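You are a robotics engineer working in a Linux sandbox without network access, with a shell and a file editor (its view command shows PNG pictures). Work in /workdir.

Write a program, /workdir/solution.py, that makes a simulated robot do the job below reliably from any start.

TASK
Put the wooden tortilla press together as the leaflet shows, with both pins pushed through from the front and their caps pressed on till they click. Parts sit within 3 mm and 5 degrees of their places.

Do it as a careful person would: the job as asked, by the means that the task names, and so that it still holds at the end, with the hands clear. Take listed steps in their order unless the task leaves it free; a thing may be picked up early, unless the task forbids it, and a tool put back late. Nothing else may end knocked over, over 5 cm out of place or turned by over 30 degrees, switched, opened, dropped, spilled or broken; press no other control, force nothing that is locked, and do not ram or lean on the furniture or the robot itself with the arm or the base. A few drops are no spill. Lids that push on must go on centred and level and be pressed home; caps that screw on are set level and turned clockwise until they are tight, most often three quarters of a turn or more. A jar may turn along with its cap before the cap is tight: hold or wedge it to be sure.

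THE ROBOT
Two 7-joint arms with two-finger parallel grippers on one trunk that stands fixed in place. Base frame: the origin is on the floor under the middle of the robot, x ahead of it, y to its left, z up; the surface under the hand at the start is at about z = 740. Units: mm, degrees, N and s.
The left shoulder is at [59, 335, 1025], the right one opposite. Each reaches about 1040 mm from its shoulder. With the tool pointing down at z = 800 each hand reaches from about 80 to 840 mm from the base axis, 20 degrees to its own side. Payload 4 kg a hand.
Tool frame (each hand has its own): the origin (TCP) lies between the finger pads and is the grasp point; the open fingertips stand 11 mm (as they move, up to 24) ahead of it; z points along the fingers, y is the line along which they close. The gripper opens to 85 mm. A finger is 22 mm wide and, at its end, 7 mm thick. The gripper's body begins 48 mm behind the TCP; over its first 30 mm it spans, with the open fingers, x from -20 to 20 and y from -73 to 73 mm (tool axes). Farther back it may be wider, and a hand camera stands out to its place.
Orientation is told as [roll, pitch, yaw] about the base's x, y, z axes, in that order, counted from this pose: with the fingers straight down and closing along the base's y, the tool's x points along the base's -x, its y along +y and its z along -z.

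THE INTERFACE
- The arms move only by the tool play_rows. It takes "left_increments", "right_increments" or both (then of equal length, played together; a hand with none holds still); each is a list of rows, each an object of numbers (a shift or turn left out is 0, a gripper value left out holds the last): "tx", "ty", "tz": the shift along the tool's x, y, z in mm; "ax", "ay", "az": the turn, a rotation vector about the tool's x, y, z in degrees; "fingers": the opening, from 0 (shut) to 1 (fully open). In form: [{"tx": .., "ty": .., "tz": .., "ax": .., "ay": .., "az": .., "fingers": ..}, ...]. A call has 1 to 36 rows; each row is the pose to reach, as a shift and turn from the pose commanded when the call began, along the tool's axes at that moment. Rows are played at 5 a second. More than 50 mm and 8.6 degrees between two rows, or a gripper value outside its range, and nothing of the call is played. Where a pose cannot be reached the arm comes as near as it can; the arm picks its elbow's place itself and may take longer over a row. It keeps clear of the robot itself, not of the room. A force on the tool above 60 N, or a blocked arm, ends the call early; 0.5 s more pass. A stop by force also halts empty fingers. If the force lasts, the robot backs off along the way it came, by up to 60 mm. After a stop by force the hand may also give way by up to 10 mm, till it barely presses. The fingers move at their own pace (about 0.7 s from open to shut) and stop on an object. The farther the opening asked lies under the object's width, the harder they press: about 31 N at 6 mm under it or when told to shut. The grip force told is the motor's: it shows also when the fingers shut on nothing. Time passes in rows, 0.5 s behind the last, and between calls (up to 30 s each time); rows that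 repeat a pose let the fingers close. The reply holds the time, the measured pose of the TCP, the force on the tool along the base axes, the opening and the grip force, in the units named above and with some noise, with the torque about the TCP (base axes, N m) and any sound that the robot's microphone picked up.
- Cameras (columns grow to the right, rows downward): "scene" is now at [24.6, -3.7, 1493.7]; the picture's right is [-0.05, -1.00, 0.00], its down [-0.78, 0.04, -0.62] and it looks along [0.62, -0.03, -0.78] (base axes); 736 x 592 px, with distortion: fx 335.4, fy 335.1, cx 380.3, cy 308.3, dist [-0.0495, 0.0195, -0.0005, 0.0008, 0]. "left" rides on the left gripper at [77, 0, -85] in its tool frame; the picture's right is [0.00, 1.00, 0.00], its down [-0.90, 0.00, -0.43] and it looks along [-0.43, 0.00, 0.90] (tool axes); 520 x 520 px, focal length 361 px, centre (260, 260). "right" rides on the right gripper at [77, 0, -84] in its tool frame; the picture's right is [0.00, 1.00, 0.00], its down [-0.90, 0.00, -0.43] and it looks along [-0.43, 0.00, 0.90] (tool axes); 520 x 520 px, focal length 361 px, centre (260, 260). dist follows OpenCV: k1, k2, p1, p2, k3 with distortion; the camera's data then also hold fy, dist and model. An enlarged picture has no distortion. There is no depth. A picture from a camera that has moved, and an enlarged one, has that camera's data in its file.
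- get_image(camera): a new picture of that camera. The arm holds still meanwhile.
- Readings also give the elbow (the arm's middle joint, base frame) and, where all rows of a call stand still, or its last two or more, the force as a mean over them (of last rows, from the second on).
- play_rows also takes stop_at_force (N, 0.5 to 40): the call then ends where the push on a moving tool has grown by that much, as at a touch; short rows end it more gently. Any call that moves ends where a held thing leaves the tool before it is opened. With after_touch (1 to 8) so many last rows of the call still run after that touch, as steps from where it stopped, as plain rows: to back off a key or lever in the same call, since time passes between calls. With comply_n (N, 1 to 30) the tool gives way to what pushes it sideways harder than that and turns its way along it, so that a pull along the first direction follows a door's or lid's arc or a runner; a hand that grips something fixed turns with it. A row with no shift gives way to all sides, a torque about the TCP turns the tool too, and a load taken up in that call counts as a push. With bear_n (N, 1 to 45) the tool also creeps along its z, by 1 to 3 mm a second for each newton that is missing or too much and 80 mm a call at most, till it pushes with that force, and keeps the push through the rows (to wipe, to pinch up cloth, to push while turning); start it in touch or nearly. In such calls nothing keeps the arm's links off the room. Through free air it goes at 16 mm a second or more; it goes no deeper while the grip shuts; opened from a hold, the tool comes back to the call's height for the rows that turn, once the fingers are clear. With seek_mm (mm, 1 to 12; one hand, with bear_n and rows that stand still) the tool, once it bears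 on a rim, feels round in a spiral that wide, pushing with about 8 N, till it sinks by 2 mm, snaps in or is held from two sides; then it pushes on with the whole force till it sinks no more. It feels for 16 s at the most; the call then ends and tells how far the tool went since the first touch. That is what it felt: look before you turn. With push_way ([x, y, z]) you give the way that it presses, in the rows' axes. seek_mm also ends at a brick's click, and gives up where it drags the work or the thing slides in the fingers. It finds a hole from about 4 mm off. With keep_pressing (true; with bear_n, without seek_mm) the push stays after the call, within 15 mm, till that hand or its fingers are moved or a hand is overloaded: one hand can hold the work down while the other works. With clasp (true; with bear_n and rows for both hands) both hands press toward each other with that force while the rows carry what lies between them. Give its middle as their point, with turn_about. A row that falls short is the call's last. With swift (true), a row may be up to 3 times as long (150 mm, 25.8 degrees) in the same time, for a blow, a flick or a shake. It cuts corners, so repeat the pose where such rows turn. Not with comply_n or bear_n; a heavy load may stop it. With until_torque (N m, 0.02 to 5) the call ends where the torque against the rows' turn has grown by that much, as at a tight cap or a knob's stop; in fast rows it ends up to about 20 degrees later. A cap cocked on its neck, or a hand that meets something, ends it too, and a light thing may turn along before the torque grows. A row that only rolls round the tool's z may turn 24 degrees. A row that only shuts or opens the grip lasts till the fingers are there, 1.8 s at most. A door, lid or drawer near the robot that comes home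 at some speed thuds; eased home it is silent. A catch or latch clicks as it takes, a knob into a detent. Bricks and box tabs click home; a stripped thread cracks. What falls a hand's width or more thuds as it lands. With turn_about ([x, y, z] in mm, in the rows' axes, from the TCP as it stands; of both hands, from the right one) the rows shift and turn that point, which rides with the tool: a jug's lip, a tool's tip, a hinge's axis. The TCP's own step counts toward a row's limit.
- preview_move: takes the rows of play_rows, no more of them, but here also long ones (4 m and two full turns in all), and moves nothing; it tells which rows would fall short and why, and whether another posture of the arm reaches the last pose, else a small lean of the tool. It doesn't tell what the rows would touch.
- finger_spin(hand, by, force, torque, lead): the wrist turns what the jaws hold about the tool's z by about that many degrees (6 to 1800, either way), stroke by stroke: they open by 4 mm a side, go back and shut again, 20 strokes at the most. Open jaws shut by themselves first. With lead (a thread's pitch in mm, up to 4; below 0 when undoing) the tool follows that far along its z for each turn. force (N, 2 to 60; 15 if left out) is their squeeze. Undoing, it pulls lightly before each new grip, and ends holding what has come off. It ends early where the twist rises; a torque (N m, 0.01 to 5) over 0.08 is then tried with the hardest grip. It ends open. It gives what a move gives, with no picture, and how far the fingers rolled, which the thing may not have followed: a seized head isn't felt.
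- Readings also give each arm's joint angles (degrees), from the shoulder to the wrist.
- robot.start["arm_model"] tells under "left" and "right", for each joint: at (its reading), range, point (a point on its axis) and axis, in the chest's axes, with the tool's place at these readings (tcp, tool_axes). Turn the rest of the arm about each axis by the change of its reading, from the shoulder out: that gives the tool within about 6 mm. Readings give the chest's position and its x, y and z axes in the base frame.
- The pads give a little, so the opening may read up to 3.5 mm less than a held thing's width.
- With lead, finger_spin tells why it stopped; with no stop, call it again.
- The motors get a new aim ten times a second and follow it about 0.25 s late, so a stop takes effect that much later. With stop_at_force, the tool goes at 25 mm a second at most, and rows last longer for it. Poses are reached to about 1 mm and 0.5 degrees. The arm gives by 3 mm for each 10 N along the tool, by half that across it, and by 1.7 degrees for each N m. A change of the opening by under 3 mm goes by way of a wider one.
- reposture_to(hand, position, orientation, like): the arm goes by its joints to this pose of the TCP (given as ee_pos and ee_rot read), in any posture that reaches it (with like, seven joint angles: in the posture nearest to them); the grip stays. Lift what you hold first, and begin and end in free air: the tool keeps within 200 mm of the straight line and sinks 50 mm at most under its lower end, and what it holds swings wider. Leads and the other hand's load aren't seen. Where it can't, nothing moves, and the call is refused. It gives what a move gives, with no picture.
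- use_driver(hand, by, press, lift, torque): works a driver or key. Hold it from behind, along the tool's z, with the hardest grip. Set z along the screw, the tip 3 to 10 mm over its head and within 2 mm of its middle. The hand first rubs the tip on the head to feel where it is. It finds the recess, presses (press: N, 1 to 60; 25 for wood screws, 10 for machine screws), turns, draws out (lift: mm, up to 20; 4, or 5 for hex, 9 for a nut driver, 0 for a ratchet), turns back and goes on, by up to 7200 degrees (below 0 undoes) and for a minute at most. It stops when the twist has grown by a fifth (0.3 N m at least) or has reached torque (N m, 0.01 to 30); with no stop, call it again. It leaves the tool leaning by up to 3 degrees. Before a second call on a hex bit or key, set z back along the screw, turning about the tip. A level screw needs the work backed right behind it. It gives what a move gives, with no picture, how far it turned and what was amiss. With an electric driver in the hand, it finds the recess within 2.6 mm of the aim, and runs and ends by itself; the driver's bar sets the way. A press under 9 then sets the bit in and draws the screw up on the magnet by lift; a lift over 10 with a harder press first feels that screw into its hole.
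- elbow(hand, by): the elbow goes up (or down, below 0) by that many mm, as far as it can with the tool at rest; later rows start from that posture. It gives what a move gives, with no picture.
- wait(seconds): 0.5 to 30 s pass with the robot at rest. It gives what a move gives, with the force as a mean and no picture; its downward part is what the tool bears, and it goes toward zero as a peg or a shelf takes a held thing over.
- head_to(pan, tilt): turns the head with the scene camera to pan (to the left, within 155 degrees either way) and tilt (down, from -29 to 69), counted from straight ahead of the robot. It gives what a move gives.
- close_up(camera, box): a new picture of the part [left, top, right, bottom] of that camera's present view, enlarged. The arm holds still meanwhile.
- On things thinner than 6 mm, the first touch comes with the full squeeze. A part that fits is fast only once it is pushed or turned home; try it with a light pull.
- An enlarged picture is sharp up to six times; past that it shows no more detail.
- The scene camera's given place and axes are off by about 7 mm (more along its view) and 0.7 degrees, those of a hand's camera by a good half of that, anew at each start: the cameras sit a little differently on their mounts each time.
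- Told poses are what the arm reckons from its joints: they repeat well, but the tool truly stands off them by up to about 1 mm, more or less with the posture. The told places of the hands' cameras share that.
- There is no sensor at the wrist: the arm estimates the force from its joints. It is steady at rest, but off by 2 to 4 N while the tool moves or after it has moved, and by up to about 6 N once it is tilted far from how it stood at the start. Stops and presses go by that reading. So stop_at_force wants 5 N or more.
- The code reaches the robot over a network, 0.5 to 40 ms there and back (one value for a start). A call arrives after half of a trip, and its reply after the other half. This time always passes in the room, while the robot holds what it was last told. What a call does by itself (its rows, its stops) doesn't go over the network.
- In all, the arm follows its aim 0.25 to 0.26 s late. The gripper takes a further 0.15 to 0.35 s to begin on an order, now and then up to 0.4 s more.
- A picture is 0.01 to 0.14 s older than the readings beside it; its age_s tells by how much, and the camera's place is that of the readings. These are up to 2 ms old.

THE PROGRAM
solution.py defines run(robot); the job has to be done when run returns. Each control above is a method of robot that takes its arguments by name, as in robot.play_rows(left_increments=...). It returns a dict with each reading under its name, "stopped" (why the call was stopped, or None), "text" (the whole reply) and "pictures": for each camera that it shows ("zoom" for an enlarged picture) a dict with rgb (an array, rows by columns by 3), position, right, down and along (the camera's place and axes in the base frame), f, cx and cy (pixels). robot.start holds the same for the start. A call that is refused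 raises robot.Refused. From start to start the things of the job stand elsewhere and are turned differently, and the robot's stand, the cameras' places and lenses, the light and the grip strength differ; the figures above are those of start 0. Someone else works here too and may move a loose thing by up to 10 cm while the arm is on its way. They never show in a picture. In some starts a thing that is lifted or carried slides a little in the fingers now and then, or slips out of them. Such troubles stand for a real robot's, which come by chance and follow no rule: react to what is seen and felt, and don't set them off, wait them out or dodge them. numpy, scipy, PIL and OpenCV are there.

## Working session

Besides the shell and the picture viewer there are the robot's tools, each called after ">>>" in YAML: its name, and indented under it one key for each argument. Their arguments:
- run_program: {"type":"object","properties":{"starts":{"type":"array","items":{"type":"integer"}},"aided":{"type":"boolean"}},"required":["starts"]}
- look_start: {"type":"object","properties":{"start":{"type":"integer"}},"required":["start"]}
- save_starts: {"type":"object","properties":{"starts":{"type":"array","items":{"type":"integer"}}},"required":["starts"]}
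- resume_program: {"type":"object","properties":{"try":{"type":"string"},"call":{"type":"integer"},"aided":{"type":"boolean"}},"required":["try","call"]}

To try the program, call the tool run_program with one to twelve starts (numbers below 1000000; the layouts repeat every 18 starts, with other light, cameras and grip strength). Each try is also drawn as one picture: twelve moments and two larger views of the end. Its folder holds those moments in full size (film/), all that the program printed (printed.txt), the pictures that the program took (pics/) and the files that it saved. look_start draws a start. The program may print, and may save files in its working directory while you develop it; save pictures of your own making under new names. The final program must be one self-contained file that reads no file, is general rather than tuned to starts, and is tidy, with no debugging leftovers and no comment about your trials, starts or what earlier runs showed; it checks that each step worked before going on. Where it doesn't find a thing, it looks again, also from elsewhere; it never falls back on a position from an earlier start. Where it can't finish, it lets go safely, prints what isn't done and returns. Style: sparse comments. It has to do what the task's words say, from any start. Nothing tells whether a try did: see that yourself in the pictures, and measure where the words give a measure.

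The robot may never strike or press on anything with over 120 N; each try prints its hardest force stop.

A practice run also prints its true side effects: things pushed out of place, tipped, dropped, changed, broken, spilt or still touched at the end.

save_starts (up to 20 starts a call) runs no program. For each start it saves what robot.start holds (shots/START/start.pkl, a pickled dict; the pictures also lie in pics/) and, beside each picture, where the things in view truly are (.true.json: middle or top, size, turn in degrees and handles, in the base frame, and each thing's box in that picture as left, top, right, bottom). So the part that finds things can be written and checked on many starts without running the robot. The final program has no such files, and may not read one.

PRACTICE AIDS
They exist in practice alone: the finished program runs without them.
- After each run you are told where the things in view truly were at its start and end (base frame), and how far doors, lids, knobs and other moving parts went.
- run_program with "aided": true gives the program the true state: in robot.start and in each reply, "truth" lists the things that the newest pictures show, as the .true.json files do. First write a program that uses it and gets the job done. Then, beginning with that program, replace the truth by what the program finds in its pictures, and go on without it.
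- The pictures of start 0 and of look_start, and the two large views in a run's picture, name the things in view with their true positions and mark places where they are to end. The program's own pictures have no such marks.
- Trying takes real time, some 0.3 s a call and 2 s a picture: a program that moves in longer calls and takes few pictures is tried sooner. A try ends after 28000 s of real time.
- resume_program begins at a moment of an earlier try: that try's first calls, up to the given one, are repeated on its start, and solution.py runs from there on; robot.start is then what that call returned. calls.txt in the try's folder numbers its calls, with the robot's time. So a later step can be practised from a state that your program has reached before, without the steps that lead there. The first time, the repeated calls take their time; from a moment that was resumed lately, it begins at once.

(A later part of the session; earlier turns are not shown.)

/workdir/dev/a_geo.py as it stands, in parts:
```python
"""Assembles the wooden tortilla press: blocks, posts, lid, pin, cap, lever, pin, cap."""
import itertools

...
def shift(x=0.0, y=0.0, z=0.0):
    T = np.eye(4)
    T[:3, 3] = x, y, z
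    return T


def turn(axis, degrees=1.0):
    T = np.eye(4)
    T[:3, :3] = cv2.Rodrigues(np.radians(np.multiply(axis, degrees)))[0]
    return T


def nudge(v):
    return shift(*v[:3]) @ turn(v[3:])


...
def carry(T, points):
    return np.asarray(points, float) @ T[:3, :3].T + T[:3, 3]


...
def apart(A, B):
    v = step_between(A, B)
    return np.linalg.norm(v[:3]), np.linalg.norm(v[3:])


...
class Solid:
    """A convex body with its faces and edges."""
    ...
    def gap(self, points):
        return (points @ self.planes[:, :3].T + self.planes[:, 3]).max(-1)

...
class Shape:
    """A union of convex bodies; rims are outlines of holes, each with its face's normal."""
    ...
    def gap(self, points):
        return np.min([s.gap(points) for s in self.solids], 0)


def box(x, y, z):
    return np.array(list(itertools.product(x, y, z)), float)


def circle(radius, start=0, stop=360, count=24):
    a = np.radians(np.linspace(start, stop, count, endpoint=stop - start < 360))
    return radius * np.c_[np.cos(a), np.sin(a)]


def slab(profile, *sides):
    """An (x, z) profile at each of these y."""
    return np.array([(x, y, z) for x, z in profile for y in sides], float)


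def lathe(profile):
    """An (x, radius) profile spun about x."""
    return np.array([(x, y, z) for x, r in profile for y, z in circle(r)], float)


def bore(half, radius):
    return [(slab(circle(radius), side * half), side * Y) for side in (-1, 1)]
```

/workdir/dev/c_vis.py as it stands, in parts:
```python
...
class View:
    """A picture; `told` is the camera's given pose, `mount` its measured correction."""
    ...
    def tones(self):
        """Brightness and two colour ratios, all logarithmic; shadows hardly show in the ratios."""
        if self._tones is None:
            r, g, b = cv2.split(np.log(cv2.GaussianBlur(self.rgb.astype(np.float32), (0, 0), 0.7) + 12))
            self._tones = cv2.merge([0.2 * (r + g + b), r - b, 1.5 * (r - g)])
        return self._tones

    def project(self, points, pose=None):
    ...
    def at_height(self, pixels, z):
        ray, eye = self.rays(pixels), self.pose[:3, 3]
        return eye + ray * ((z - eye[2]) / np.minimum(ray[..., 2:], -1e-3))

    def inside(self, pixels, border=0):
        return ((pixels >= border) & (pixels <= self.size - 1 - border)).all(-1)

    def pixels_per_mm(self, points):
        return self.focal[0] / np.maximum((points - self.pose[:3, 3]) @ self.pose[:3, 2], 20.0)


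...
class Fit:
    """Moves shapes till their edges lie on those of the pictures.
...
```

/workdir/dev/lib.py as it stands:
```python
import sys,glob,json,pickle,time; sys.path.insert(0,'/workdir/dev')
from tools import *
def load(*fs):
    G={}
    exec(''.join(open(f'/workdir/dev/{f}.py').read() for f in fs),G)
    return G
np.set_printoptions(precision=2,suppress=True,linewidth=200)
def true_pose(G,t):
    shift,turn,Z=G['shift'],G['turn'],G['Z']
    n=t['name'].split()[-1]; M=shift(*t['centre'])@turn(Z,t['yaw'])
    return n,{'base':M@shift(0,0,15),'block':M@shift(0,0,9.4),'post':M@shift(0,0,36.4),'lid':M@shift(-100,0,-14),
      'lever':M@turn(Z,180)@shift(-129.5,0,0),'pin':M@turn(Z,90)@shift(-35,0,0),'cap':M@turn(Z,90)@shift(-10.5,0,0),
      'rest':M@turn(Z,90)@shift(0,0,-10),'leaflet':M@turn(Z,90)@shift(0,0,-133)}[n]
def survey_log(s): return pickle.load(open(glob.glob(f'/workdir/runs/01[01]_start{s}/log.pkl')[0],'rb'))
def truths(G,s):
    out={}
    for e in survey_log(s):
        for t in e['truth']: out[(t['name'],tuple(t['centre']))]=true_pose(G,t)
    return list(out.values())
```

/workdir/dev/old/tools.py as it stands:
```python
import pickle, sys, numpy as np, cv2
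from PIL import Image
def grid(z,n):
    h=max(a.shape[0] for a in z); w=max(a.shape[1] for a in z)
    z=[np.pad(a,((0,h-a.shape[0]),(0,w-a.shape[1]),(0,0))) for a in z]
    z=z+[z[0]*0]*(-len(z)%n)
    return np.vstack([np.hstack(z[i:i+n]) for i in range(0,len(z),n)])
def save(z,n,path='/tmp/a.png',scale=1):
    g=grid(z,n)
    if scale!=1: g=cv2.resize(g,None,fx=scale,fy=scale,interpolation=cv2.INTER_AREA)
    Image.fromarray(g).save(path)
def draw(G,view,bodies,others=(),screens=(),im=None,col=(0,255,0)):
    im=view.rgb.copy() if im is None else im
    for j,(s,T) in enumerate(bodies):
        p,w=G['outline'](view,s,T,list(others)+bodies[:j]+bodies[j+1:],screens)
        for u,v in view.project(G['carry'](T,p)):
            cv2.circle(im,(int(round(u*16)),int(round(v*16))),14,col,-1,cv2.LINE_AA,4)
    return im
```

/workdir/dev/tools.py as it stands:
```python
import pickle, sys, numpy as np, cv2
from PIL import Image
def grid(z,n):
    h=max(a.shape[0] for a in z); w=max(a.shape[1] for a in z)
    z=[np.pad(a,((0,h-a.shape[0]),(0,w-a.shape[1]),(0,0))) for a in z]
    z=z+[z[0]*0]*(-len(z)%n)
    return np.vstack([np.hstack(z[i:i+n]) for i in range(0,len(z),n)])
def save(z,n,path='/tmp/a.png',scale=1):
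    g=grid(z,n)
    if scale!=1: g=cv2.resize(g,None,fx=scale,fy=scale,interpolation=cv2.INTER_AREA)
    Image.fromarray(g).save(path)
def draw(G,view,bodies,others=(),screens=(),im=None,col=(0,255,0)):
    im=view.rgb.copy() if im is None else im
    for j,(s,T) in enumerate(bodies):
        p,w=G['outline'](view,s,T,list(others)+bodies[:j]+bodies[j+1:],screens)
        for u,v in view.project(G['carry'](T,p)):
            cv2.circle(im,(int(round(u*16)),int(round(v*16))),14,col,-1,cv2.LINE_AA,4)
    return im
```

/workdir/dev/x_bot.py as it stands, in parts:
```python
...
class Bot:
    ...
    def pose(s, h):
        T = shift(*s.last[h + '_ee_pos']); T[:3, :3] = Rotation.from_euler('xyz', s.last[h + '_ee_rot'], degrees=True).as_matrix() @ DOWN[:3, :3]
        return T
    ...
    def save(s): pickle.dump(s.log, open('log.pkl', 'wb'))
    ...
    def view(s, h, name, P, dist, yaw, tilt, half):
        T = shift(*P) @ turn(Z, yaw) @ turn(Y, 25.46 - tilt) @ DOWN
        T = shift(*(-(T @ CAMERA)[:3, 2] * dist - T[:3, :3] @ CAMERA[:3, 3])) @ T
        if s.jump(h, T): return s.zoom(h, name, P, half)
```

```bash
cd /workdir; cat > dev/b_parts.py <<'E'


# ---------------------------------------------------------------- the things of the job, in mm

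TABLE = 740.0
MORTISE_X, MORTISE_Y, MORTISE_DEPTH = 114.3, 30.0, 22.0


def upright(foot):
    body = slab([*circle(15, 0, 180, 13), (-15, 2 - foot), (15, 2 - foot)], -9, 9)
    return Shape([np.vstack([body, box((-13, 13), (-7, 7), (-foot,))])], bore(9, 5.75))


# Bored parts have their origin in the bore, which runs along y; pins and caps point along x.
BASE = Shape([box((-145, 145), (-80, 80), (-30, 0))],
             [(box((-15.25, 15.25), (-9.25, 9.25), (0,))[[0, 1, 3, 2]] + centre, Z)
              for centre in box((-MORTISE_X, MORTISE_X), (-MORTISE_Y, MORTISE_Y), (0,))])
BLOCK, POST = upright(34.3), upright(88.3)
LID = Shape([box((40, 212), (-80, 80), (-12, 12)),
             slab([*circle(12, 90, 270, 13), (40, -12), (40, 12)], -20, 20),
             slab([(50, 12), (65, 40.5), (185, 40.5), (200, 12)], -16, 16)], bore(20, 5.5))
LEVER = Shape([slab([*circle(13, 90, 270, 13), (183, -13), (183, 13)], -19.9, 19.9),
               lathe([(183, 9.7), (250, 12.5), (266, 11.5), (272, 7)])], bore(19.9, 5.5))
PIN = Shape([lathe([(-22, 9), (-20, 11), (-2, 11), (0, 9)]), lathe([(0, 5), (89, 5), (92, 3)])])
CAP = Shape([lathe([(0, 11), (18, 11), (21, 7.8)])], [(lathe([(0, 6.5)]), -X)])
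CRADLES = {"pin": [shift(-35, 85, 21), shift(-35, 30, 21)], "cap": [shift(-10.5, -30.5, 21), shift(-10.5, -85.5, 21)]}
REST = Shape([box((-62.5, 62.5), (-110, 110), (0, 10))])
LEAFLET = Shape([slab([(-96.5, 0), (0, 265), (96.5, 0)], -210, 210)])


def fingertip(width):
    return 11 + 13 * np.sqrt(1 - (width / 85.5) ** 2)


@functools.cache
def gripper(width):
    """Pads, their links and the palm in the tool's axes, at an opening in whole mm."""
    tip, w = fingertip(width), width / 2
    pad = box((-11, 11), (w, w + 7), (tip - 38, tip))
    back = np.vstack([box((-8, 8), (w + 7, w + 8), (tip - 19,)), box((-8, 8), (w, w + 24), (tip - 44,))])
    link = np.vstack([box((-20, 20), (w, w + 30), (tip - 38,)), box((-20, 20), (0, 65 + w / 5), (-48, -78))])
    return Shape([part * (1, side, 1) for part in (pad, back, link) for side in (-1, 1)])


def rod(radius, *heights):
    return np.array([(x, y, z) for x, y in circle(radius, count=12) for z in heights])


WRIST = Shape([rod(39, -62, -142), rod(47, -142, -310), box((40, 97), (-16, 16), (-116, -78)),
               box((0, 86), (-47, 47), (-172, -138)), box((-58, -38), (-15, 15), (-118, -72))])
E
sed -i 's/^import itertools/import functools\nimport itertools/' dev/a_geo.py
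cd dev; python - <<'E'
from lib import *
G=load('a_geo','b_parts','c_vis'); globals().update(G)
L=pickle.load(open('../runs/005_start3/log.pkl','rb'))
L9=pickle.load(open('../runs/009_start21/log.pkl','rb'))
ims=[]
for e in [L[21],L[22],L[24],L[25]]:
    v=View(e['pic'],'scene'); T=e['tools']['right']; b=[(gripper(round(e['widths']['right'])),T),(WRIST,T)]
    f=Fit([v],lambda x:[(v.told@nudge(x),b[:1])],[7,7,10,.7,.7,.7],reaches=(6,4,3,2,1.5))
    ims.append(draw(G,v,b)[:,100:620])
for e in [L[23],L9[2],L9[3],L[15]]:
    v=View(e['pic'],e['cam']); T=e['tools'][e['cam']]; b=[(gripper(round(e['widths'][e['cam']])),T)]
    ims.append(draw(G,v,b))
save(ims,4,scale=.9)
E
```

```text
(no output)
```

View /tmp/a.png

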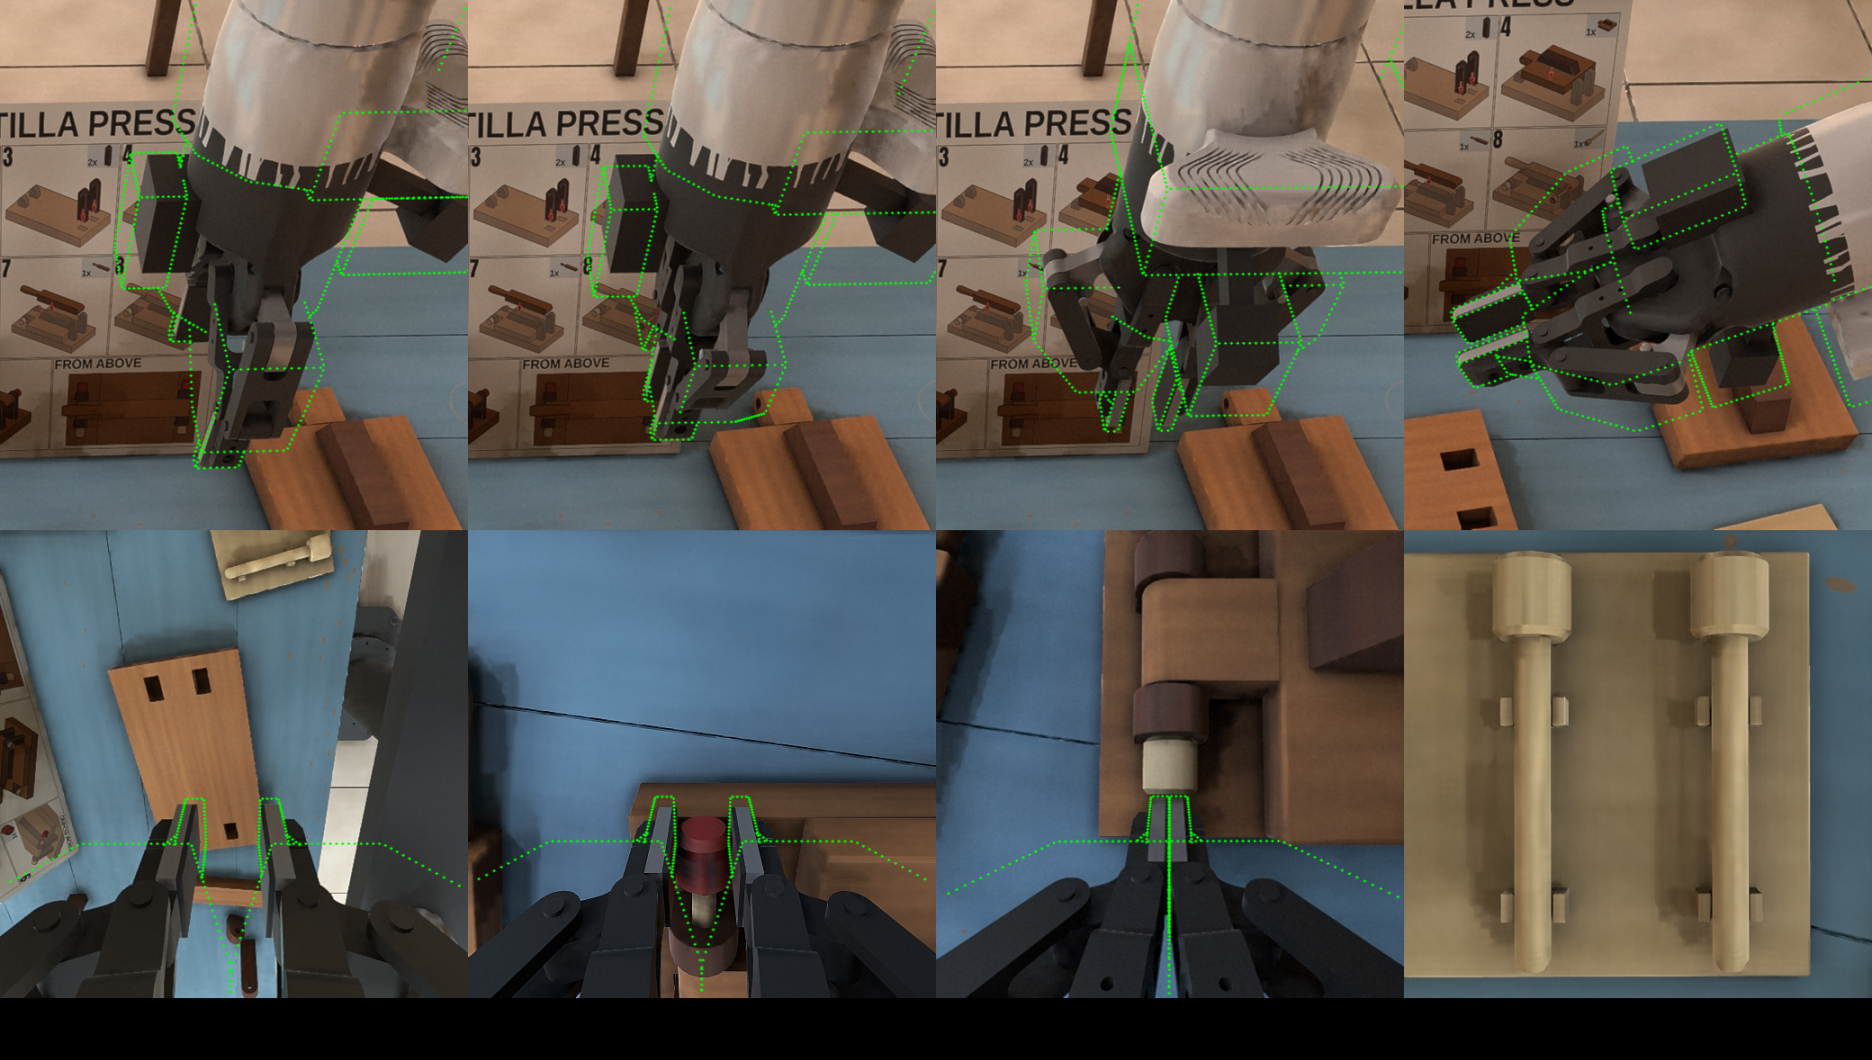

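```bash
cd /workdir; python - <<'E'
s=open('dev/b_parts.py').read()
a=s.index('    back = np.vstack'); b=s.index('def rod')
s=s[:a]+'''    back = np.vstack([box((-8, 8), (w + 6, w + 8), (tip - 17,)), box((-8, 8), (w + 6, w + 20), (tip - 44,))])
    inner = np.vstack([box((-20, 20), (w + 1, w + 15), (tip - 39,)), box((-20, 20), (7, 20), (-77,))])
    outer = np.vstack([box((-14, 14), (w + 8, w + 31), (tip - 45,)), box((-14, 14), (30, 68 + w / 8), (-58, -90))])
    fingers = [part * (1, side, 1) for part in (pad, back, inner, outer) for side in (-1, 1)]
    return Shape(fingers + [box((-20, 20), (-20, 20), (-48, -78))])


'''+s[b:]
s=s.replace('''box((-58, -38), (-15, 15), (-118, -72))])
''','''box((-58, -38), (-15, 15), (-118, -72))])
UPPER_ARM, FOREARM = Shape([rod(58, -55, 475)]), Shape([rod(52, -50, 364)])
''')
open('dev/b_parts.py','w').write(s)
E
cat > dev/c_search.py <<'E'


# ---------------------------------------------------------------- searching pictures by colour

# Log ratios red/green and green/blue, counted from those of the table.
PAINTS = {"table": (0, 0), "grey": (0.26, 0.17), "pale": (0.40, 0.41), "wood": (0.61, 0.52),
          "dark": (0.60, 0.31), "red": (1.05, 0.25)}


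def chroma(view):
    r, g, b = cv2.split(np.log(cv2.GaussianBlur(view.rgb.astype(np.float32), (0, 0), 0.8) + 4))
    return cv2.merge([r - g, g - b])


def table_colour(view):
    """The colour of the table, taken from the bluest part of the work area."""
    pixels = view.project(box(np.arange(300, 850, 6), np.arange(-500, 500, 6), (TABLE,)))
    u, v = pixels[view.inside(pixels)].astype(int).T
    colours = chroma(view)[v, u]
    warmth = colours.sum(1)
    return np.median(colours[warmth < np.percentile(warmth, 10) + 0.12], axis=0)


def silhouette(view, bodies, grow=0.0):
    """The pixels that (solid, pose) pairs cover, grown by so many mm."""
    mask = np.zeros(view.rgb.shape[:2], np.uint8)
    for solid, T in bodies:
        points = carry(T, solid.points)
        if ((points - view.pose[:3, 3]) @ view.pose[:3, 2]).max() > 10:
            hull = cv2.convexHull(np.clip(view.project(points), -3000, 3000).round().astype(np.int32))
            cv2.fillConvexPoly(mask, hull, 1)
            if grow:
                cv2.polylines(mask, [hull], True, 1, int(np.clip(2 * grow * view.pixels_per_mm(points).min(), 1, 99)))
    return mask > 0


def solids_of(bodies):
    return [(solid, T) for shape, T in bodies for solid in shape.solids]


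def paint_maps(view, white):
    """For each paint, how sure each pixel is to show it, from -1 to 1."""
    colours = chroma(view) - white
    distance = np.stack([((colours - np.float32(paint)) ** 2).sum(2) for paint in PAINTS.values()])
    likely = np.exp((distance.min(0) - distance) / 0.012)
    maps = dict(zip(PAINTS, (2 * likely / likely.sum(0) - 1).astype(np.float32)))
    maps["any"] = -maps["table"]
    return maps


def stencils(pieces, T, eye, centre, step, half):
    """Per paint, weights for what (solid, paint) pieces cover on the level of centre and for a ring round it."""
    label = np.zeros((2 * half + 1, 2 * half + 1), np.uint8)
    names = list(dict.fromkeys(paint for _, paint in pieces))
    for solid, paint in pieces:
        rays = carry(T, solid.points) - eye
        flat = eye + rays * ((centre[2] - eye[2]) / np.minimum(rays[:, 2:], -1.0)) - centre
        hull = cv2.convexHull(np.clip(16 * (flat[:, :2] / step + half), -9999, 9999).astype(np.int32))
        cv2.fillConvexPoly(label, hull, names.index(paint) + 1, shift=4)
    ring = (cv2.dilate(label, np.ones((7, 7))) > 0) & (label == 0)
    masks = {paint: label == i + 1 for i, paint in enumerate(names)}
    shares = {paint: np.sqrt(mask.sum()) for paint, mask in masks.items()}
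    out = {paint: mask / max(mask.sum(), 1) * shares[paint] / sum(shares.values()) for paint, mask in masks.items()}
    out[names[0]] -= 0.5 * ring / ring.sum()
    return {paint: (weights / 1.5).astype(np.float32) for paint, weights in out.items()}


def search(view, maps, kind, lying, floor, middle, reach, allowed):
    """Scored poses where the colours look like the kind lying that way on that floor."""
    eye, shape = view.pose[:3, 3], kind.shape
    corners = carry(lying, shape.corners - shape.middle)
    z, height = floor - corners[:, 2].min(), np.ptp(corners[:, 2])
    length = np.linalg.norm(corners[:, :2], axis=1).max()
    step = max(1.5, shape.radius / 25)
    slant = (np.linalg.norm(middle[:2] - eye[:2]) + reach / 2) / max(eye[2] - z - height / 2, 50)
    half = int((length + 0.6 * height * min(slant, 2.5)) / step) + 5
    count = int(reach / step)
    x, y = np.meshgrid(*(c + step * np.arange(-count - half, count + half + 1) for c in middle[:2]))
    grid = np.dstack([x, y, np.full_like(x, z)])
    pixels = view.project(grid).astype(np.float32)
    blur = max(0.3, 0.4 * step * view.pixels_per_mm(grid[half + count, half + count]))
    flat = {paint: cv2.remap(cv2.GaussianBlur(maps[paint], (0, 0), min(blur, 8)), pixels, None, cv2.INTER_LINEAR)
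            for paint in {paint for _, paint in kind.pieces}}
    grid = grid[half:-half, half:-half]
    near = cv2.blur(np.maximum(sum(np.maximum(m, 0) for m in flat.values()), 0), (half, half))[half:-half, half:-half]
    promising = (near > 0.1) & allowed(grid)
    tile = int(np.clip(10 * step * (eye[2] - z) / height, 40, 300) / step)
    period = 180 if kind.twin and abs(lying[2, 2]) > 0.9 else 360
    found = []
    for i, j in itertools.product(range(0, len(grid), tile), repeat=2):
        rows, columns = np.nonzero(promising[i:i + tile, j:j + tile])
        if not len(rows):
            continue
        top, bottom, left, right = i + rows.min(), i + rows.max() + 1, j + columns.min(), j + columns.max() + 1
        cells = grid[top:bottom, left:right]
        centre = cells.mean((0, 1))
        for yaw in np.arange(0, period, np.clip(np.degrees(1.8 * step / length), 4, 15)):
            local = turn(Z, yaw) @ lying @ shift(*-shape.middle)
            weights = stencils(kind.pieces, shift(*centre) @ local, eye, centre, step, half)
            score = sum(cv2.matchTemplate(flat[paint][top:bottom + 2 * half, left:right + 2 * half], w, cv2.TM_CCORR)
                        for paint, w in weights.items()) * promising[top:bottom, left:right]
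            peaks = (score > 0.25) & (score == cv2.dilate(score, np.ones((9, 9))))
            found += [(s, shift(*p) @ local) for s, p in zip(score[peaks], cells[peaks])]
    return found
E
cd dev; cat > t_search.py <<'E'
from lib import *
G=load('a_geo','b_parts','c_vis','c_search'); globals().update(G)
class K:
    def __init__(s,shape,paints,twin,extra=()): s.shape=shape; s.pieces=list(zip(shape.solids,paints))+list(extra); s.twin=twin
caps=[(Solid(carry(T,CAP.corners)),'red') for T in CRADLES['cap']]
KS=dict(base=K(BASE,['wood'],1),lid=K(LID,['wood','wood','dark'],0),rest=K(REST,['pale'],0,caps),leaflet=K(LEAFLET,['any'],1),lever=K(LEVER,['wood']*2,0),post=K(POST,['dark'],1),block=K(BLOCK,['dark'],1))
ims=[]
for s in range(18):
    L=survey_log(s); TT=truths(G,s); v=View(L[0]['pic'],'scene')
    maps=paint_maps(v,table_colour(v))
    n,lab=cv2.connectedComponents((maps['table']>0).astype(np.uint8))
    p=v.project(box(np.arange(350,800,10),np.arange(-400,400,10),(TABLE,))).astype(int)
    k=np.bincount(lab[p[:,1],p[:,0]],minlength=2)[1:].argmax()+1
    hull=cv2.convexHull(np.argwhere(lab==k)[:,::-1].astype(np.int32))[:,0]
    table=Solid(np.vstack([v.at_height(hull,TABLE)+(0,0,dz) for dz in(-500,500)]))
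    off=np.zeros_like(lab,np.uint8); cv2.fillConvexPoly(off,hull,1); maps['any']=maps['any']*off
    out=[]; bodies=[]; t0=time.time()
    for name in 'base lid rest leaflet lever post post block block'.split():
        kd=KS[name]
        f=search(v,maps,kd,np.eye(4),TABLE,np.array([650,50,740.]),700,lambda g:table.gap(g)<-5)
        f.sort(key=lambda a:-a[0]); sc,T=f[0]
        sec=[a[0] for a in f if np.linalg.norm(carry(a[1],kd.shape.middle)-carry(T,kd.shape.middle))>40]
        err=min([(np.linalg.norm(carry(T,kd.shape.middle)-carry(U,kd.shape.middle)),min(apart(T,U)[1],apart(T@turn(Z,180),U)[1] if kd.twin else 999)) for m,U in TT if m==name],default=(0,0))
        out.append(f'{name[:3]} {sc:.2f}/{max(sec,default=0):.2f} {err[0]:.0f},{err[1]:.0f}')
        bodies.append((kd.shape,T))
        for so,pt in kd.pieces:
            m=silhouette(v,[(so,T)],3)
            for q in (maps if pt=='any' else (pt,'any')): maps[q][m]=0
    print(s,' | '.join(out),round(time.time()-t0,1))
    ims.append(draw(G,v,bodies)[120:460,60:680])
save(ims[:9],3)
E
python t_search.py
```

```text
Traceback (most recent call last):
  File "/workdir/dev/t_search.py", line 21, in <module>
    f.sort(key=lambda a:-a[0]); sc,T=f[0]
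                                     ~^^^
IndexError: list index out of range
```

View /tmp/a.png

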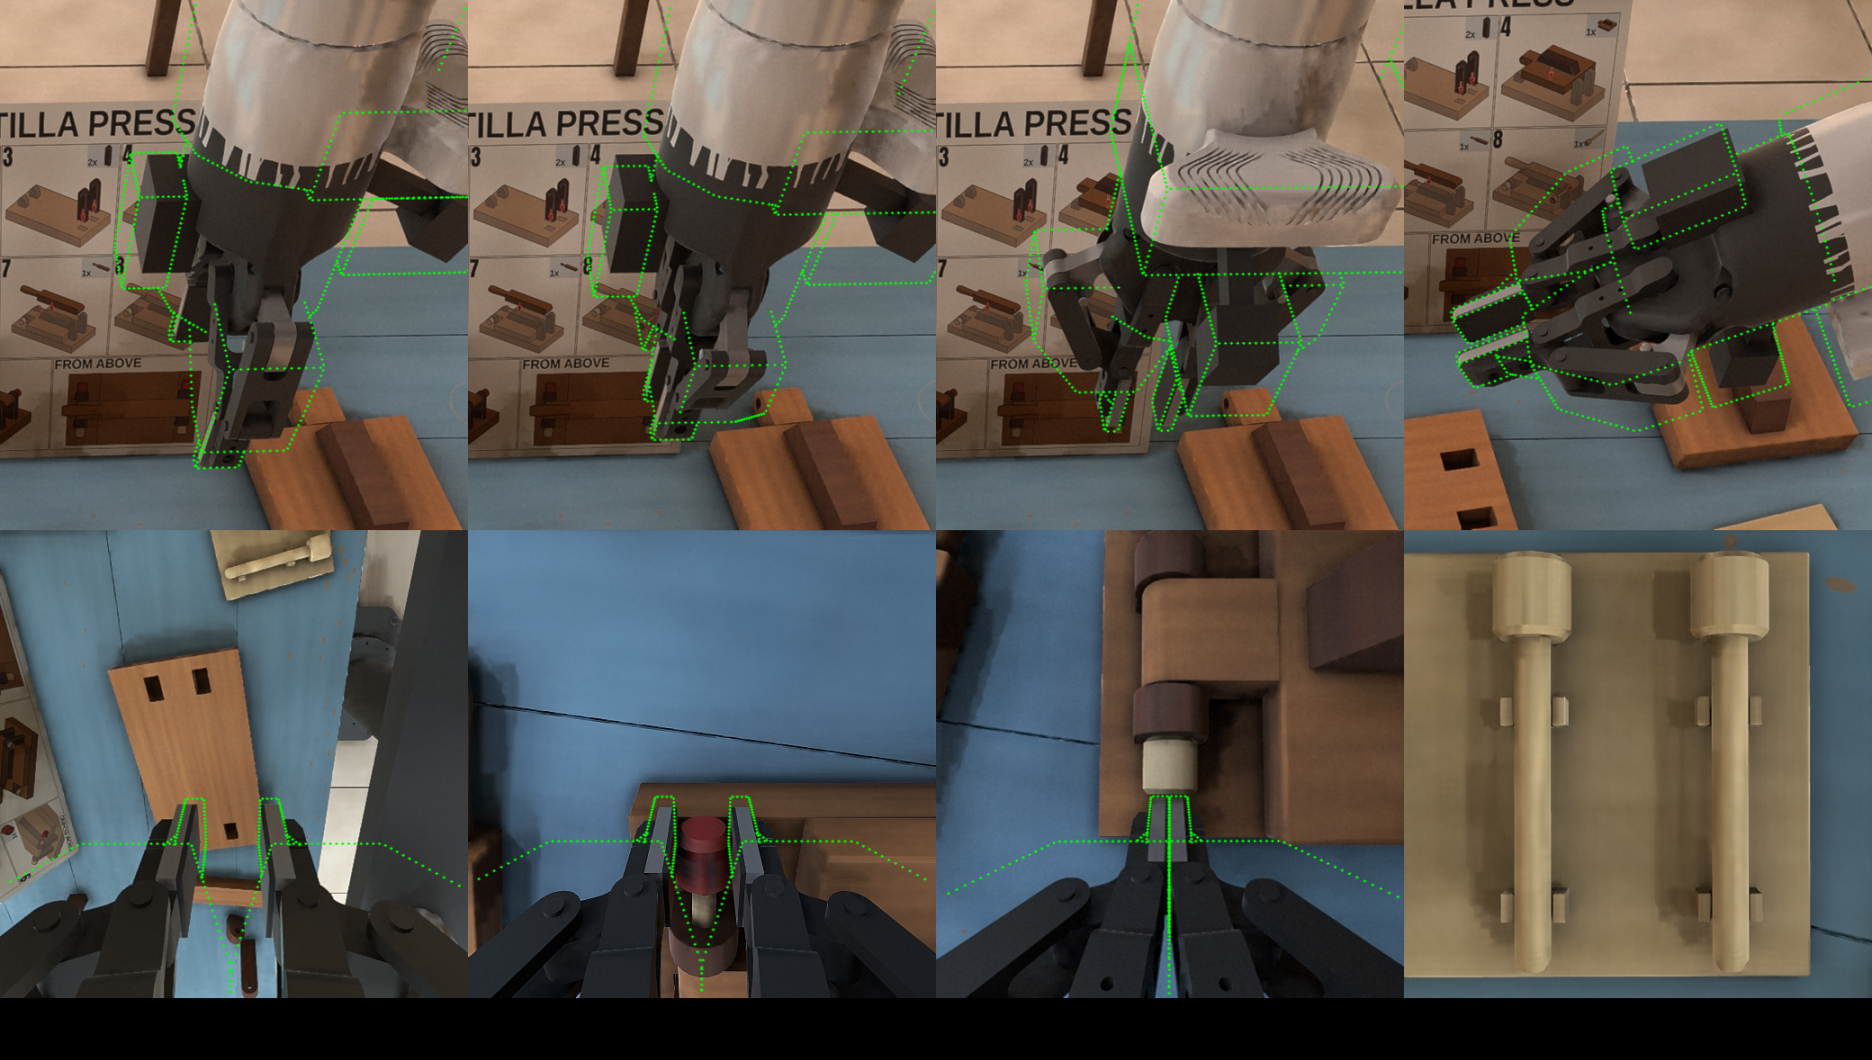

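```bash
cd /workdir/dev; sed -i 's/        f.sort(key=lambda a:-a\[0\]); sc,T=f\[0\]/        if not f: out.append(name+" NONE"); continue\n        f.sort(key=lambda a:-a[0]); sc,T=f[0]/' t_search.py; python t_search.py; python - <<'E'
from lib import *
G=load('a_geo','b_parts','c_vis','c_search'); globals().update(G)
ims=[]
pal=np.array([(60,90,200),(150,150,150),(250,240,150),(240,130,20),(40,20,10),(255,0,0)],np.uint8)
for s in (0,1,3,5,11,13):
    v=View(survey_log(s)[0]['pic'],'scene'); m=paint_maps(v,table_colour(v))
    ims.append(pal[np.stack([m[k] for k in PAINTS]).argmax(0)][120:460,60:680])
save(ims,3)
E
```

```text
0 bas 0.76/0.33 7,2 | lid 0.54/0.44 6,4 | res 0.67/0.30 0,0 | lea 0.33/0.32 0,0 | lever NONE | pos 0.62/0.52 2,41 | pos 0.52/0.00 2,80 | blo 0.47/0.31 4,31 | blo 0.31/0.00 0,0 3.4
1 bas 0.75/0.39 28,1 | lid 0.47/0.41 34,1 | res 0.57/0.00 0,0 | lea 0.35/0.29 0,0 | lev 0.56/0.43 21,1 | pos 0.49/0.31 19,79 | post NONE | blo 0.54/0.50 198,33 | blo 0.50/0.47 20,77 4.5
2 bas 0.78/0.28 9,2 | lid 0.63/0.57 23,1 | res 0.69/0.32 0,0 | lea 0.39/0.36 0,0 | lev 0.42/0.32 5,2 | post NONE | post NONE | blo 0.49/0.46 297,46 | blo 0.46/0.33 7,86 4.0
3 bas 0.79/0.32 8,0 | lid 0.56/0.48 8,2 | res 0.67/0.26 0,0 | lea 0.46/0.42 0,0 | lev 0.56/0.44 5,1 | post NONE | post NONE | blo 0.62/0.57 132,56 | blo 0.54/0.46 7,39 4.4
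4 bas 0.68/0.27 3,0 | lid 0.41/0.33 5,7 | res 0.62/0.00 0,0 | lea 0.31/0.30 0,0 | lev 0.48/0.38 14,4 | pos 0.62/0.53 9,75 | post NONE | blo 0.66/0.61 110,85 | blo 0.61/0.55 6,85 3.6
5 bas 0.75/0.46 5,4 | lid 0.62/0.57 9,4 | res 0.64/0.30 0,0 | lea 0.42/0.38 0,0 | lev 0.56/0.34 7,0 | pos 0.65/0.65 3,29 | pos 0.65/0.00 7,49 | blo 0.61/0.60 4,10 | blo 0.60/0.00 5,87 4.0
6 bas 0.74/0.37 4,4 | lid 0.53/0.45 7,1 | res 0.64/0.00 0,0 | lea 0.30/0.28 0,0 | lev 0.38/0.32 8,3 | pos 0.61/0.53 11,76 | pos 0.53/0.00 10,89 | blo 0.43/0.39 5,29 | blo 0.38/0.00 8,27 3.6
7 bas 0.70/0.36 10,3 | lid 0.39/0.31 7,0 | res 0.62/0.29 0,0 | lea 0.53/0.47 0,0 | lev 0.50/0.39 4,1 | post NONE | post NONE | blo 0.74/0.66 111,2 | blo 0.66/0.58 127,81 3.4
8 bas 0.69/0.46 6,2 | lid 0.45/0.44 9,6 | res 0.61/0.00 0,0 | lea 0.30/0.30 0,0 | lev 0.47/0.39 3,2 | pos 0.64/0.00 15,67 | post NONE | blo 0.57/0.53 3,39 | blo 0.53/0.46 299,83 3.6
9 bas 0.78/0.48 19,1 | lid 0.66/0.61 21,4 | res 0.67/0.28 0,0 | lea 0.30/0.30 0,0 | lev 0.56/0.35 19,2 | post NONE | post NONE | blo 0.56/0.56 77,70 | blo 0.56/0.44 16,78 3.8
10 bas 0.75/0.28 13,2 | lid 0.48/0.39 7,1 | res 0.66/0.31 0,0 | lea 0.35/0.30 0,0 | lev 0.47/0.35 16,1 | pos 0.66/0.00 18,56 | post NONE | blo 0.52/0.46 16,45 | blo 0.47/0.46 14,29 3.0
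11 bas 0.62/0.27 15,2 | lid 0.28/0.00 24,1 | res 0.56/0.00 0,0 | lea 0.35/0.33 0,0 | lev 0.45/0.38 5,1 | post NONE | post NONE | blo 0.65/0.53 109,1 | blo 0.53/0.48 118,50 2.8
12 bas 0.73/0.38 12,0 | lid 0.60/0.54 6,2 | res 0.67/0.32 0,0 | lea 0.32/0.30 0,0 | lev 0.40/0.32 13,2 | pos 0.56/0.44 14,30 | post NONE | blo 0.60/0.51 154,47 | blo 0.51/0.51 13,80 3.4
13 bas 0.77/0.36 13,0 | lid 0.59/0.55 14,1 | res 0.66/0.30 0,0 | lea 0.34/0.34 0,0 | lev 0.49/0.38 12,1 | pos 0.63/0.48 8,76 | post NONE | blo 0.54/0.38 228,21 | blo 0.38/0.00 10,20 4.2
14 bas 0.77/0.57 6,4 | lid 0.60/0.55 8,3 | res 0.67/0.31 0,0 | lea 0.39/0.39 0,0 | lev 0.45/0.34 5,1 | pos 0.69/0.60 8,68 | pos 0.60/0.00 6,37 | blo 0.54/0.47 4,56 | blo 0.47/0.00 2,50 3.9
15 bas 0.73/0.32 14,0 | lid 0.49/0.41 11,5 | res 0.63/0.00 0,0 | lea 0.34/0.30 0,0 | lev 0.49/0.40 14,1 | pos 0.64/0.00 14,55 | post NONE | blo 0.50/0.42 85,83 | blo 0.42/0.38 13,33 4.0
16 bas 0.73/0.35 11,2 | lid 0.56/0.52 5,1 | res 0.68/0.26 0,0 | lea 0.42/0.42 0,0 | lev 0.39/0.27 11,3 | post NONE | post NONE | blo 0.66/0.47 314,31 | blo 0.47/0.37 11,66 3.3
17 bas 0.71/0.48 8,0 | lid 0.52/0.45 7,3 | res 0.65/0.00 0,0 | lea 0.31/0.29 0,0 | lev 0.49/0.34 4,0 | pos 0.71/0.62 3,31 | pos 0.62/0.00 2,32 | blo 0.53/0.53 5,36 | blo 0.53/0.00 5,45 3.4
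```

View /tmp/a.png

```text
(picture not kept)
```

```bash
cd /workdir/dev; python - <<'E'
s=open('c_search.py').read()
s=s.replace('''          "dark": (0.60, 0.31), "red": (1.05, 0.25)}
''','''          "dark": (0.60, 0.31), "red": (1.05, 0.25)}
# How much a pixel of each of those colours speaks for a surface of this paint.
EVIDENCE = {"table": (1, -1, -1, -1, -1, -1), "any": (-1, 1, 1, 1, 1, 1), "pale": (-1, -0.4, 1, -0.8, -0.8, -1),
            "wood": (-1, -0.8, -0.4, 1, 0.2, 0), "dark": (-1, -0.5, -0.5, -0.2, 1, 0), "red": (-1, -1, -1, -0.8, 0, 1)}
''')
s=s.replace('''    maps = dict(zip(PAINTS, (2 * likely / likely.sum(0) - 1).astype(np.float32)))
    maps["any"] = -maps["table"]
    return maps
''','''    maps = dict(zip(EVIDENCE, np.tensordot(list(EVIDENCE.values()), likely / likely.sum(0), 1).astype(np.float32)))
    light = view.tones()[..., 0] / 0.6
    dim = np.clip((np.percentile(light, 70) - light - 0.65) / 0.3, -0.6, 1)
    maps["dark"] += dim * likely[3] / likely.sum(0)
    return maps
''')
s=s.replace('''    near = cv2.blur(np.maximum(sum(np.maximum(m, 0) for m in flat.values()), 0), (half, half))[half:-half, half:-half]
    promising = (near > 0.1) & allowed(grid)
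''','''    near = cv2.blur(np.max(list(flat.values()), 0), (5, 5))[half:-half, half:-half]
    promising = (near > -0.05) & allowed(grid) & (cv2.dilate(near, np.ones((half, half))) > 0.35)
''')
open('c_search.py','w').write(s)
E
python t_search.py
```

```text
0 bas 0.81/0.36 7,2 | lid 0.75/0.64 1,0 | res 0.72/0.34 0,0 | lea 0.33/0.32 0,0 | lever NONE | pos 0.74/0.70 1,41 | pos 0.70/0.35 1,80 | blo 0.54/0.45 2,39 | blo 0.45/0.00 2,9 5.2
1 bas 0.80/0.41 28,1 | lid 0.77/0.69 38,1 | res 0.63/0.28 0,0 | lea 0.35/0.29 0,0 | lev 0.65/0.52 21,1 | pos 0.68/0.63 21,41 | pos 0.63/0.37 21,78 | blo 0.61/0.52 20,33 | blo 0.52/0.37 24,52 5.4
2 bas 0.82/0.39 14,2 | lid 0.81/0.74 18,1 | res 0.74/0.35 0,0 | lea 0.39/0.36 0,0 | lev 0.53/0.39 5,2 | pos 0.64/0.48 7,28 | pos 0.48/0.35 11,10 | blo 0.61/0.44 5,59 | blo 0.44/0.00 6,20 5.1
3 bas 0.85/0.35 8,0 | lid 0.77/0.67 8,2 | res 0.71/0.31 0,0 | lea 0.46/0.42 0,0 | lev 0.68/0.52 5,1 | pos 0.73/0.58 6,35 | pos 0.58/0.37 5,21 | blo 0.62/0.60 5,75 | blo 0.60/0.00 7,39 5.5
4 bas 0.76/0.32 3,0 | lid 0.64/0.55 5,2 | res 0.70/0.26 0,0 | lea 0.31/0.30 0,0 | lev 0.60/0.47 12,0 | pos 0.66/0.58 6,87 | pos 0.63/0.30 6,11 | blo 0.62/0.60 7,34 | blo 0.59/0.29 6,86 5.2
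5 bas 0.80/0.51 5,0 | lid 0.79/0.73 3,0 | res 0.70/0.34 0,0 | lea 0.42/0.38 0,0 | lev 0.65/0.44 7,0 | pos 0.69/0.67 3,37 | pos 0.67/0.38 3,29 | blo 0.61/0.59 4,87 | blo 0.59/0.36 10,80 5.5
6 bas 0.80/0.39 4,0 | lid 0.75/0.66 11,1 | res 0.70/0.30 0,0 | lea 0.28/0.28 0,0 | lev 0.55/0.43 8,1 | pos 0.64/0.56 7,76 | pos 0.59/0.31 7,89 | blo 0.48/0.45 5,29 | blo 0.44/0.29 7,27 5.4
7 bas 0.76/0.39 6,1 | lid 0.64/0.53 3,0 | res 0.66/0.31 0,0 | lea 0.53/0.47 0,0 | lev 0.62/0.47 4,1 | pos 0.68/0.63 8,82 | pos 0.63/0.34 5,81 | blo 0.55/0.49 8,33 | blo 0.49/0.00 7,11 6.0
8 bas 0.76/0.50 6,2 | lid 0.63/0.60 9,1 | res 0.68/0.00 0,0 | lea 0.29/0.29 0,0 | lev 0.60/0.40 3,2 | pos 0.64/0.59 8,80 | pos 0.59/0.36 9,8 | blo 0.56/0.52 3,39 | blo 0.52/0.00 9,37 5.6
9 bas 0.83/0.51 19,1 | lid 0.79/0.72 22,0 | res 0.72/0.32 0,0 | lea 0.30/0.30 0,0 | lev 0.66/0.41 19,2 | pos 0.49/0.40 19,7 | pos 0.40/0.33 20,7 | blo 0.57/0.49 16,70 | blo 0.49/0.00 20,18 6.2
10 bas 0.81/0.33 13,0 | lid 0.72/0.62 7,1 | res 0.70/0.34 0,0 | lea 0.35/0.30 0,0 | lev 0.57/0.44 16,1 | pos 0.70/0.55 16,56 | pos 0.55/0.31 13,27 | blo 0.61/0.51 14,71 | blo 0.52/0.33 11,29 5.2
11 bas 0.72/0.32 15,2 | lid 0.59/0.52 20,3 | res 0.62/0.00 0,0 | lea 0.34/0.33 0,0 | lev 0.59/0.47 5,1 | pos 0.64/0.61 11,29 | pos 0.61/0.30 10,47 | blo 0.40/0.36 11,32 | blo 0.36/0.00 10,10 5.5
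12 bas 0.80/0.41 12,0 | lid 0.80/0.72 12,2 | res 0.70/0.34 0,0 | lea 0.32/0.30 0,0 | lev 0.57/0.46 13,2 | pos 0.67/0.61 12,30 | pos 0.61/0.33 13,26 | blo 0.58/0.52 10,80 | blo 0.52/0.38 10,26 6.1
13 bas 0.82/0.40 13,0 | lid 0.77/0.71 9,1 | res 0.69/0.33 0,0 | lea 0.34/0.34 0,0 | lev 0.60/0.48 9,1 | pos 0.73/0.62 12,76 | pos 0.59/0.32 19,45 | blo 0.40/0.00 8,20 | block NONE 5.9
14 bas 0.82/0.61 6,0 | lid 0.80/0.73 4,3 | res 0.72/0.34 0,0 | lea 0.39/0.39 0,0 | lev 0.60/0.46 5,1 | pos 0.67/0.61 5,68 | pos 0.61/0.41 1,37 | blo 0.52/0.51 3,47 | blo 0.51/0.38 1,50 6.3
15 bas 0.80/0.34 14,0 | lid 0.73/0.66 19,1 | res 0.69/0.28 0,0 | lea 0.34/0.30 0,0 | lev 0.63/0.50 14,1 | pos 0.75/0.49 14,42 | pos 0.49/0.29 13,4 | blo 0.58/0.50 12,74 | blo 0.50/0.34 11,42 6.1
16 bas 0.81/0.40 11,2 | lid 0.76/0.70 12,1 | res 0.73/0.34 0,0 | lea 0.42/0.42 0,0 | lev 0.57/0.39 11,1 | pos 0.56/0.42 11,67 | pos 0.42/0.34 524,42 | blo 0.55/0.46 11,75 | blo 0.46/0.33 116,5 6.2
17 bas 0.78/0.53 8,0 | lid 0.74/0.64 12,3 | res 0.70/0.29 0,0 | lea 0.31/0.29 0,0 | lev 0.63/0.50 4,0 | pos 0.77/0.74 5,32 | pos 0.74/0.34 6,31 | blo 0.60/0.58 5,27 | blo 0.58/0.00 7,27 5.2
```

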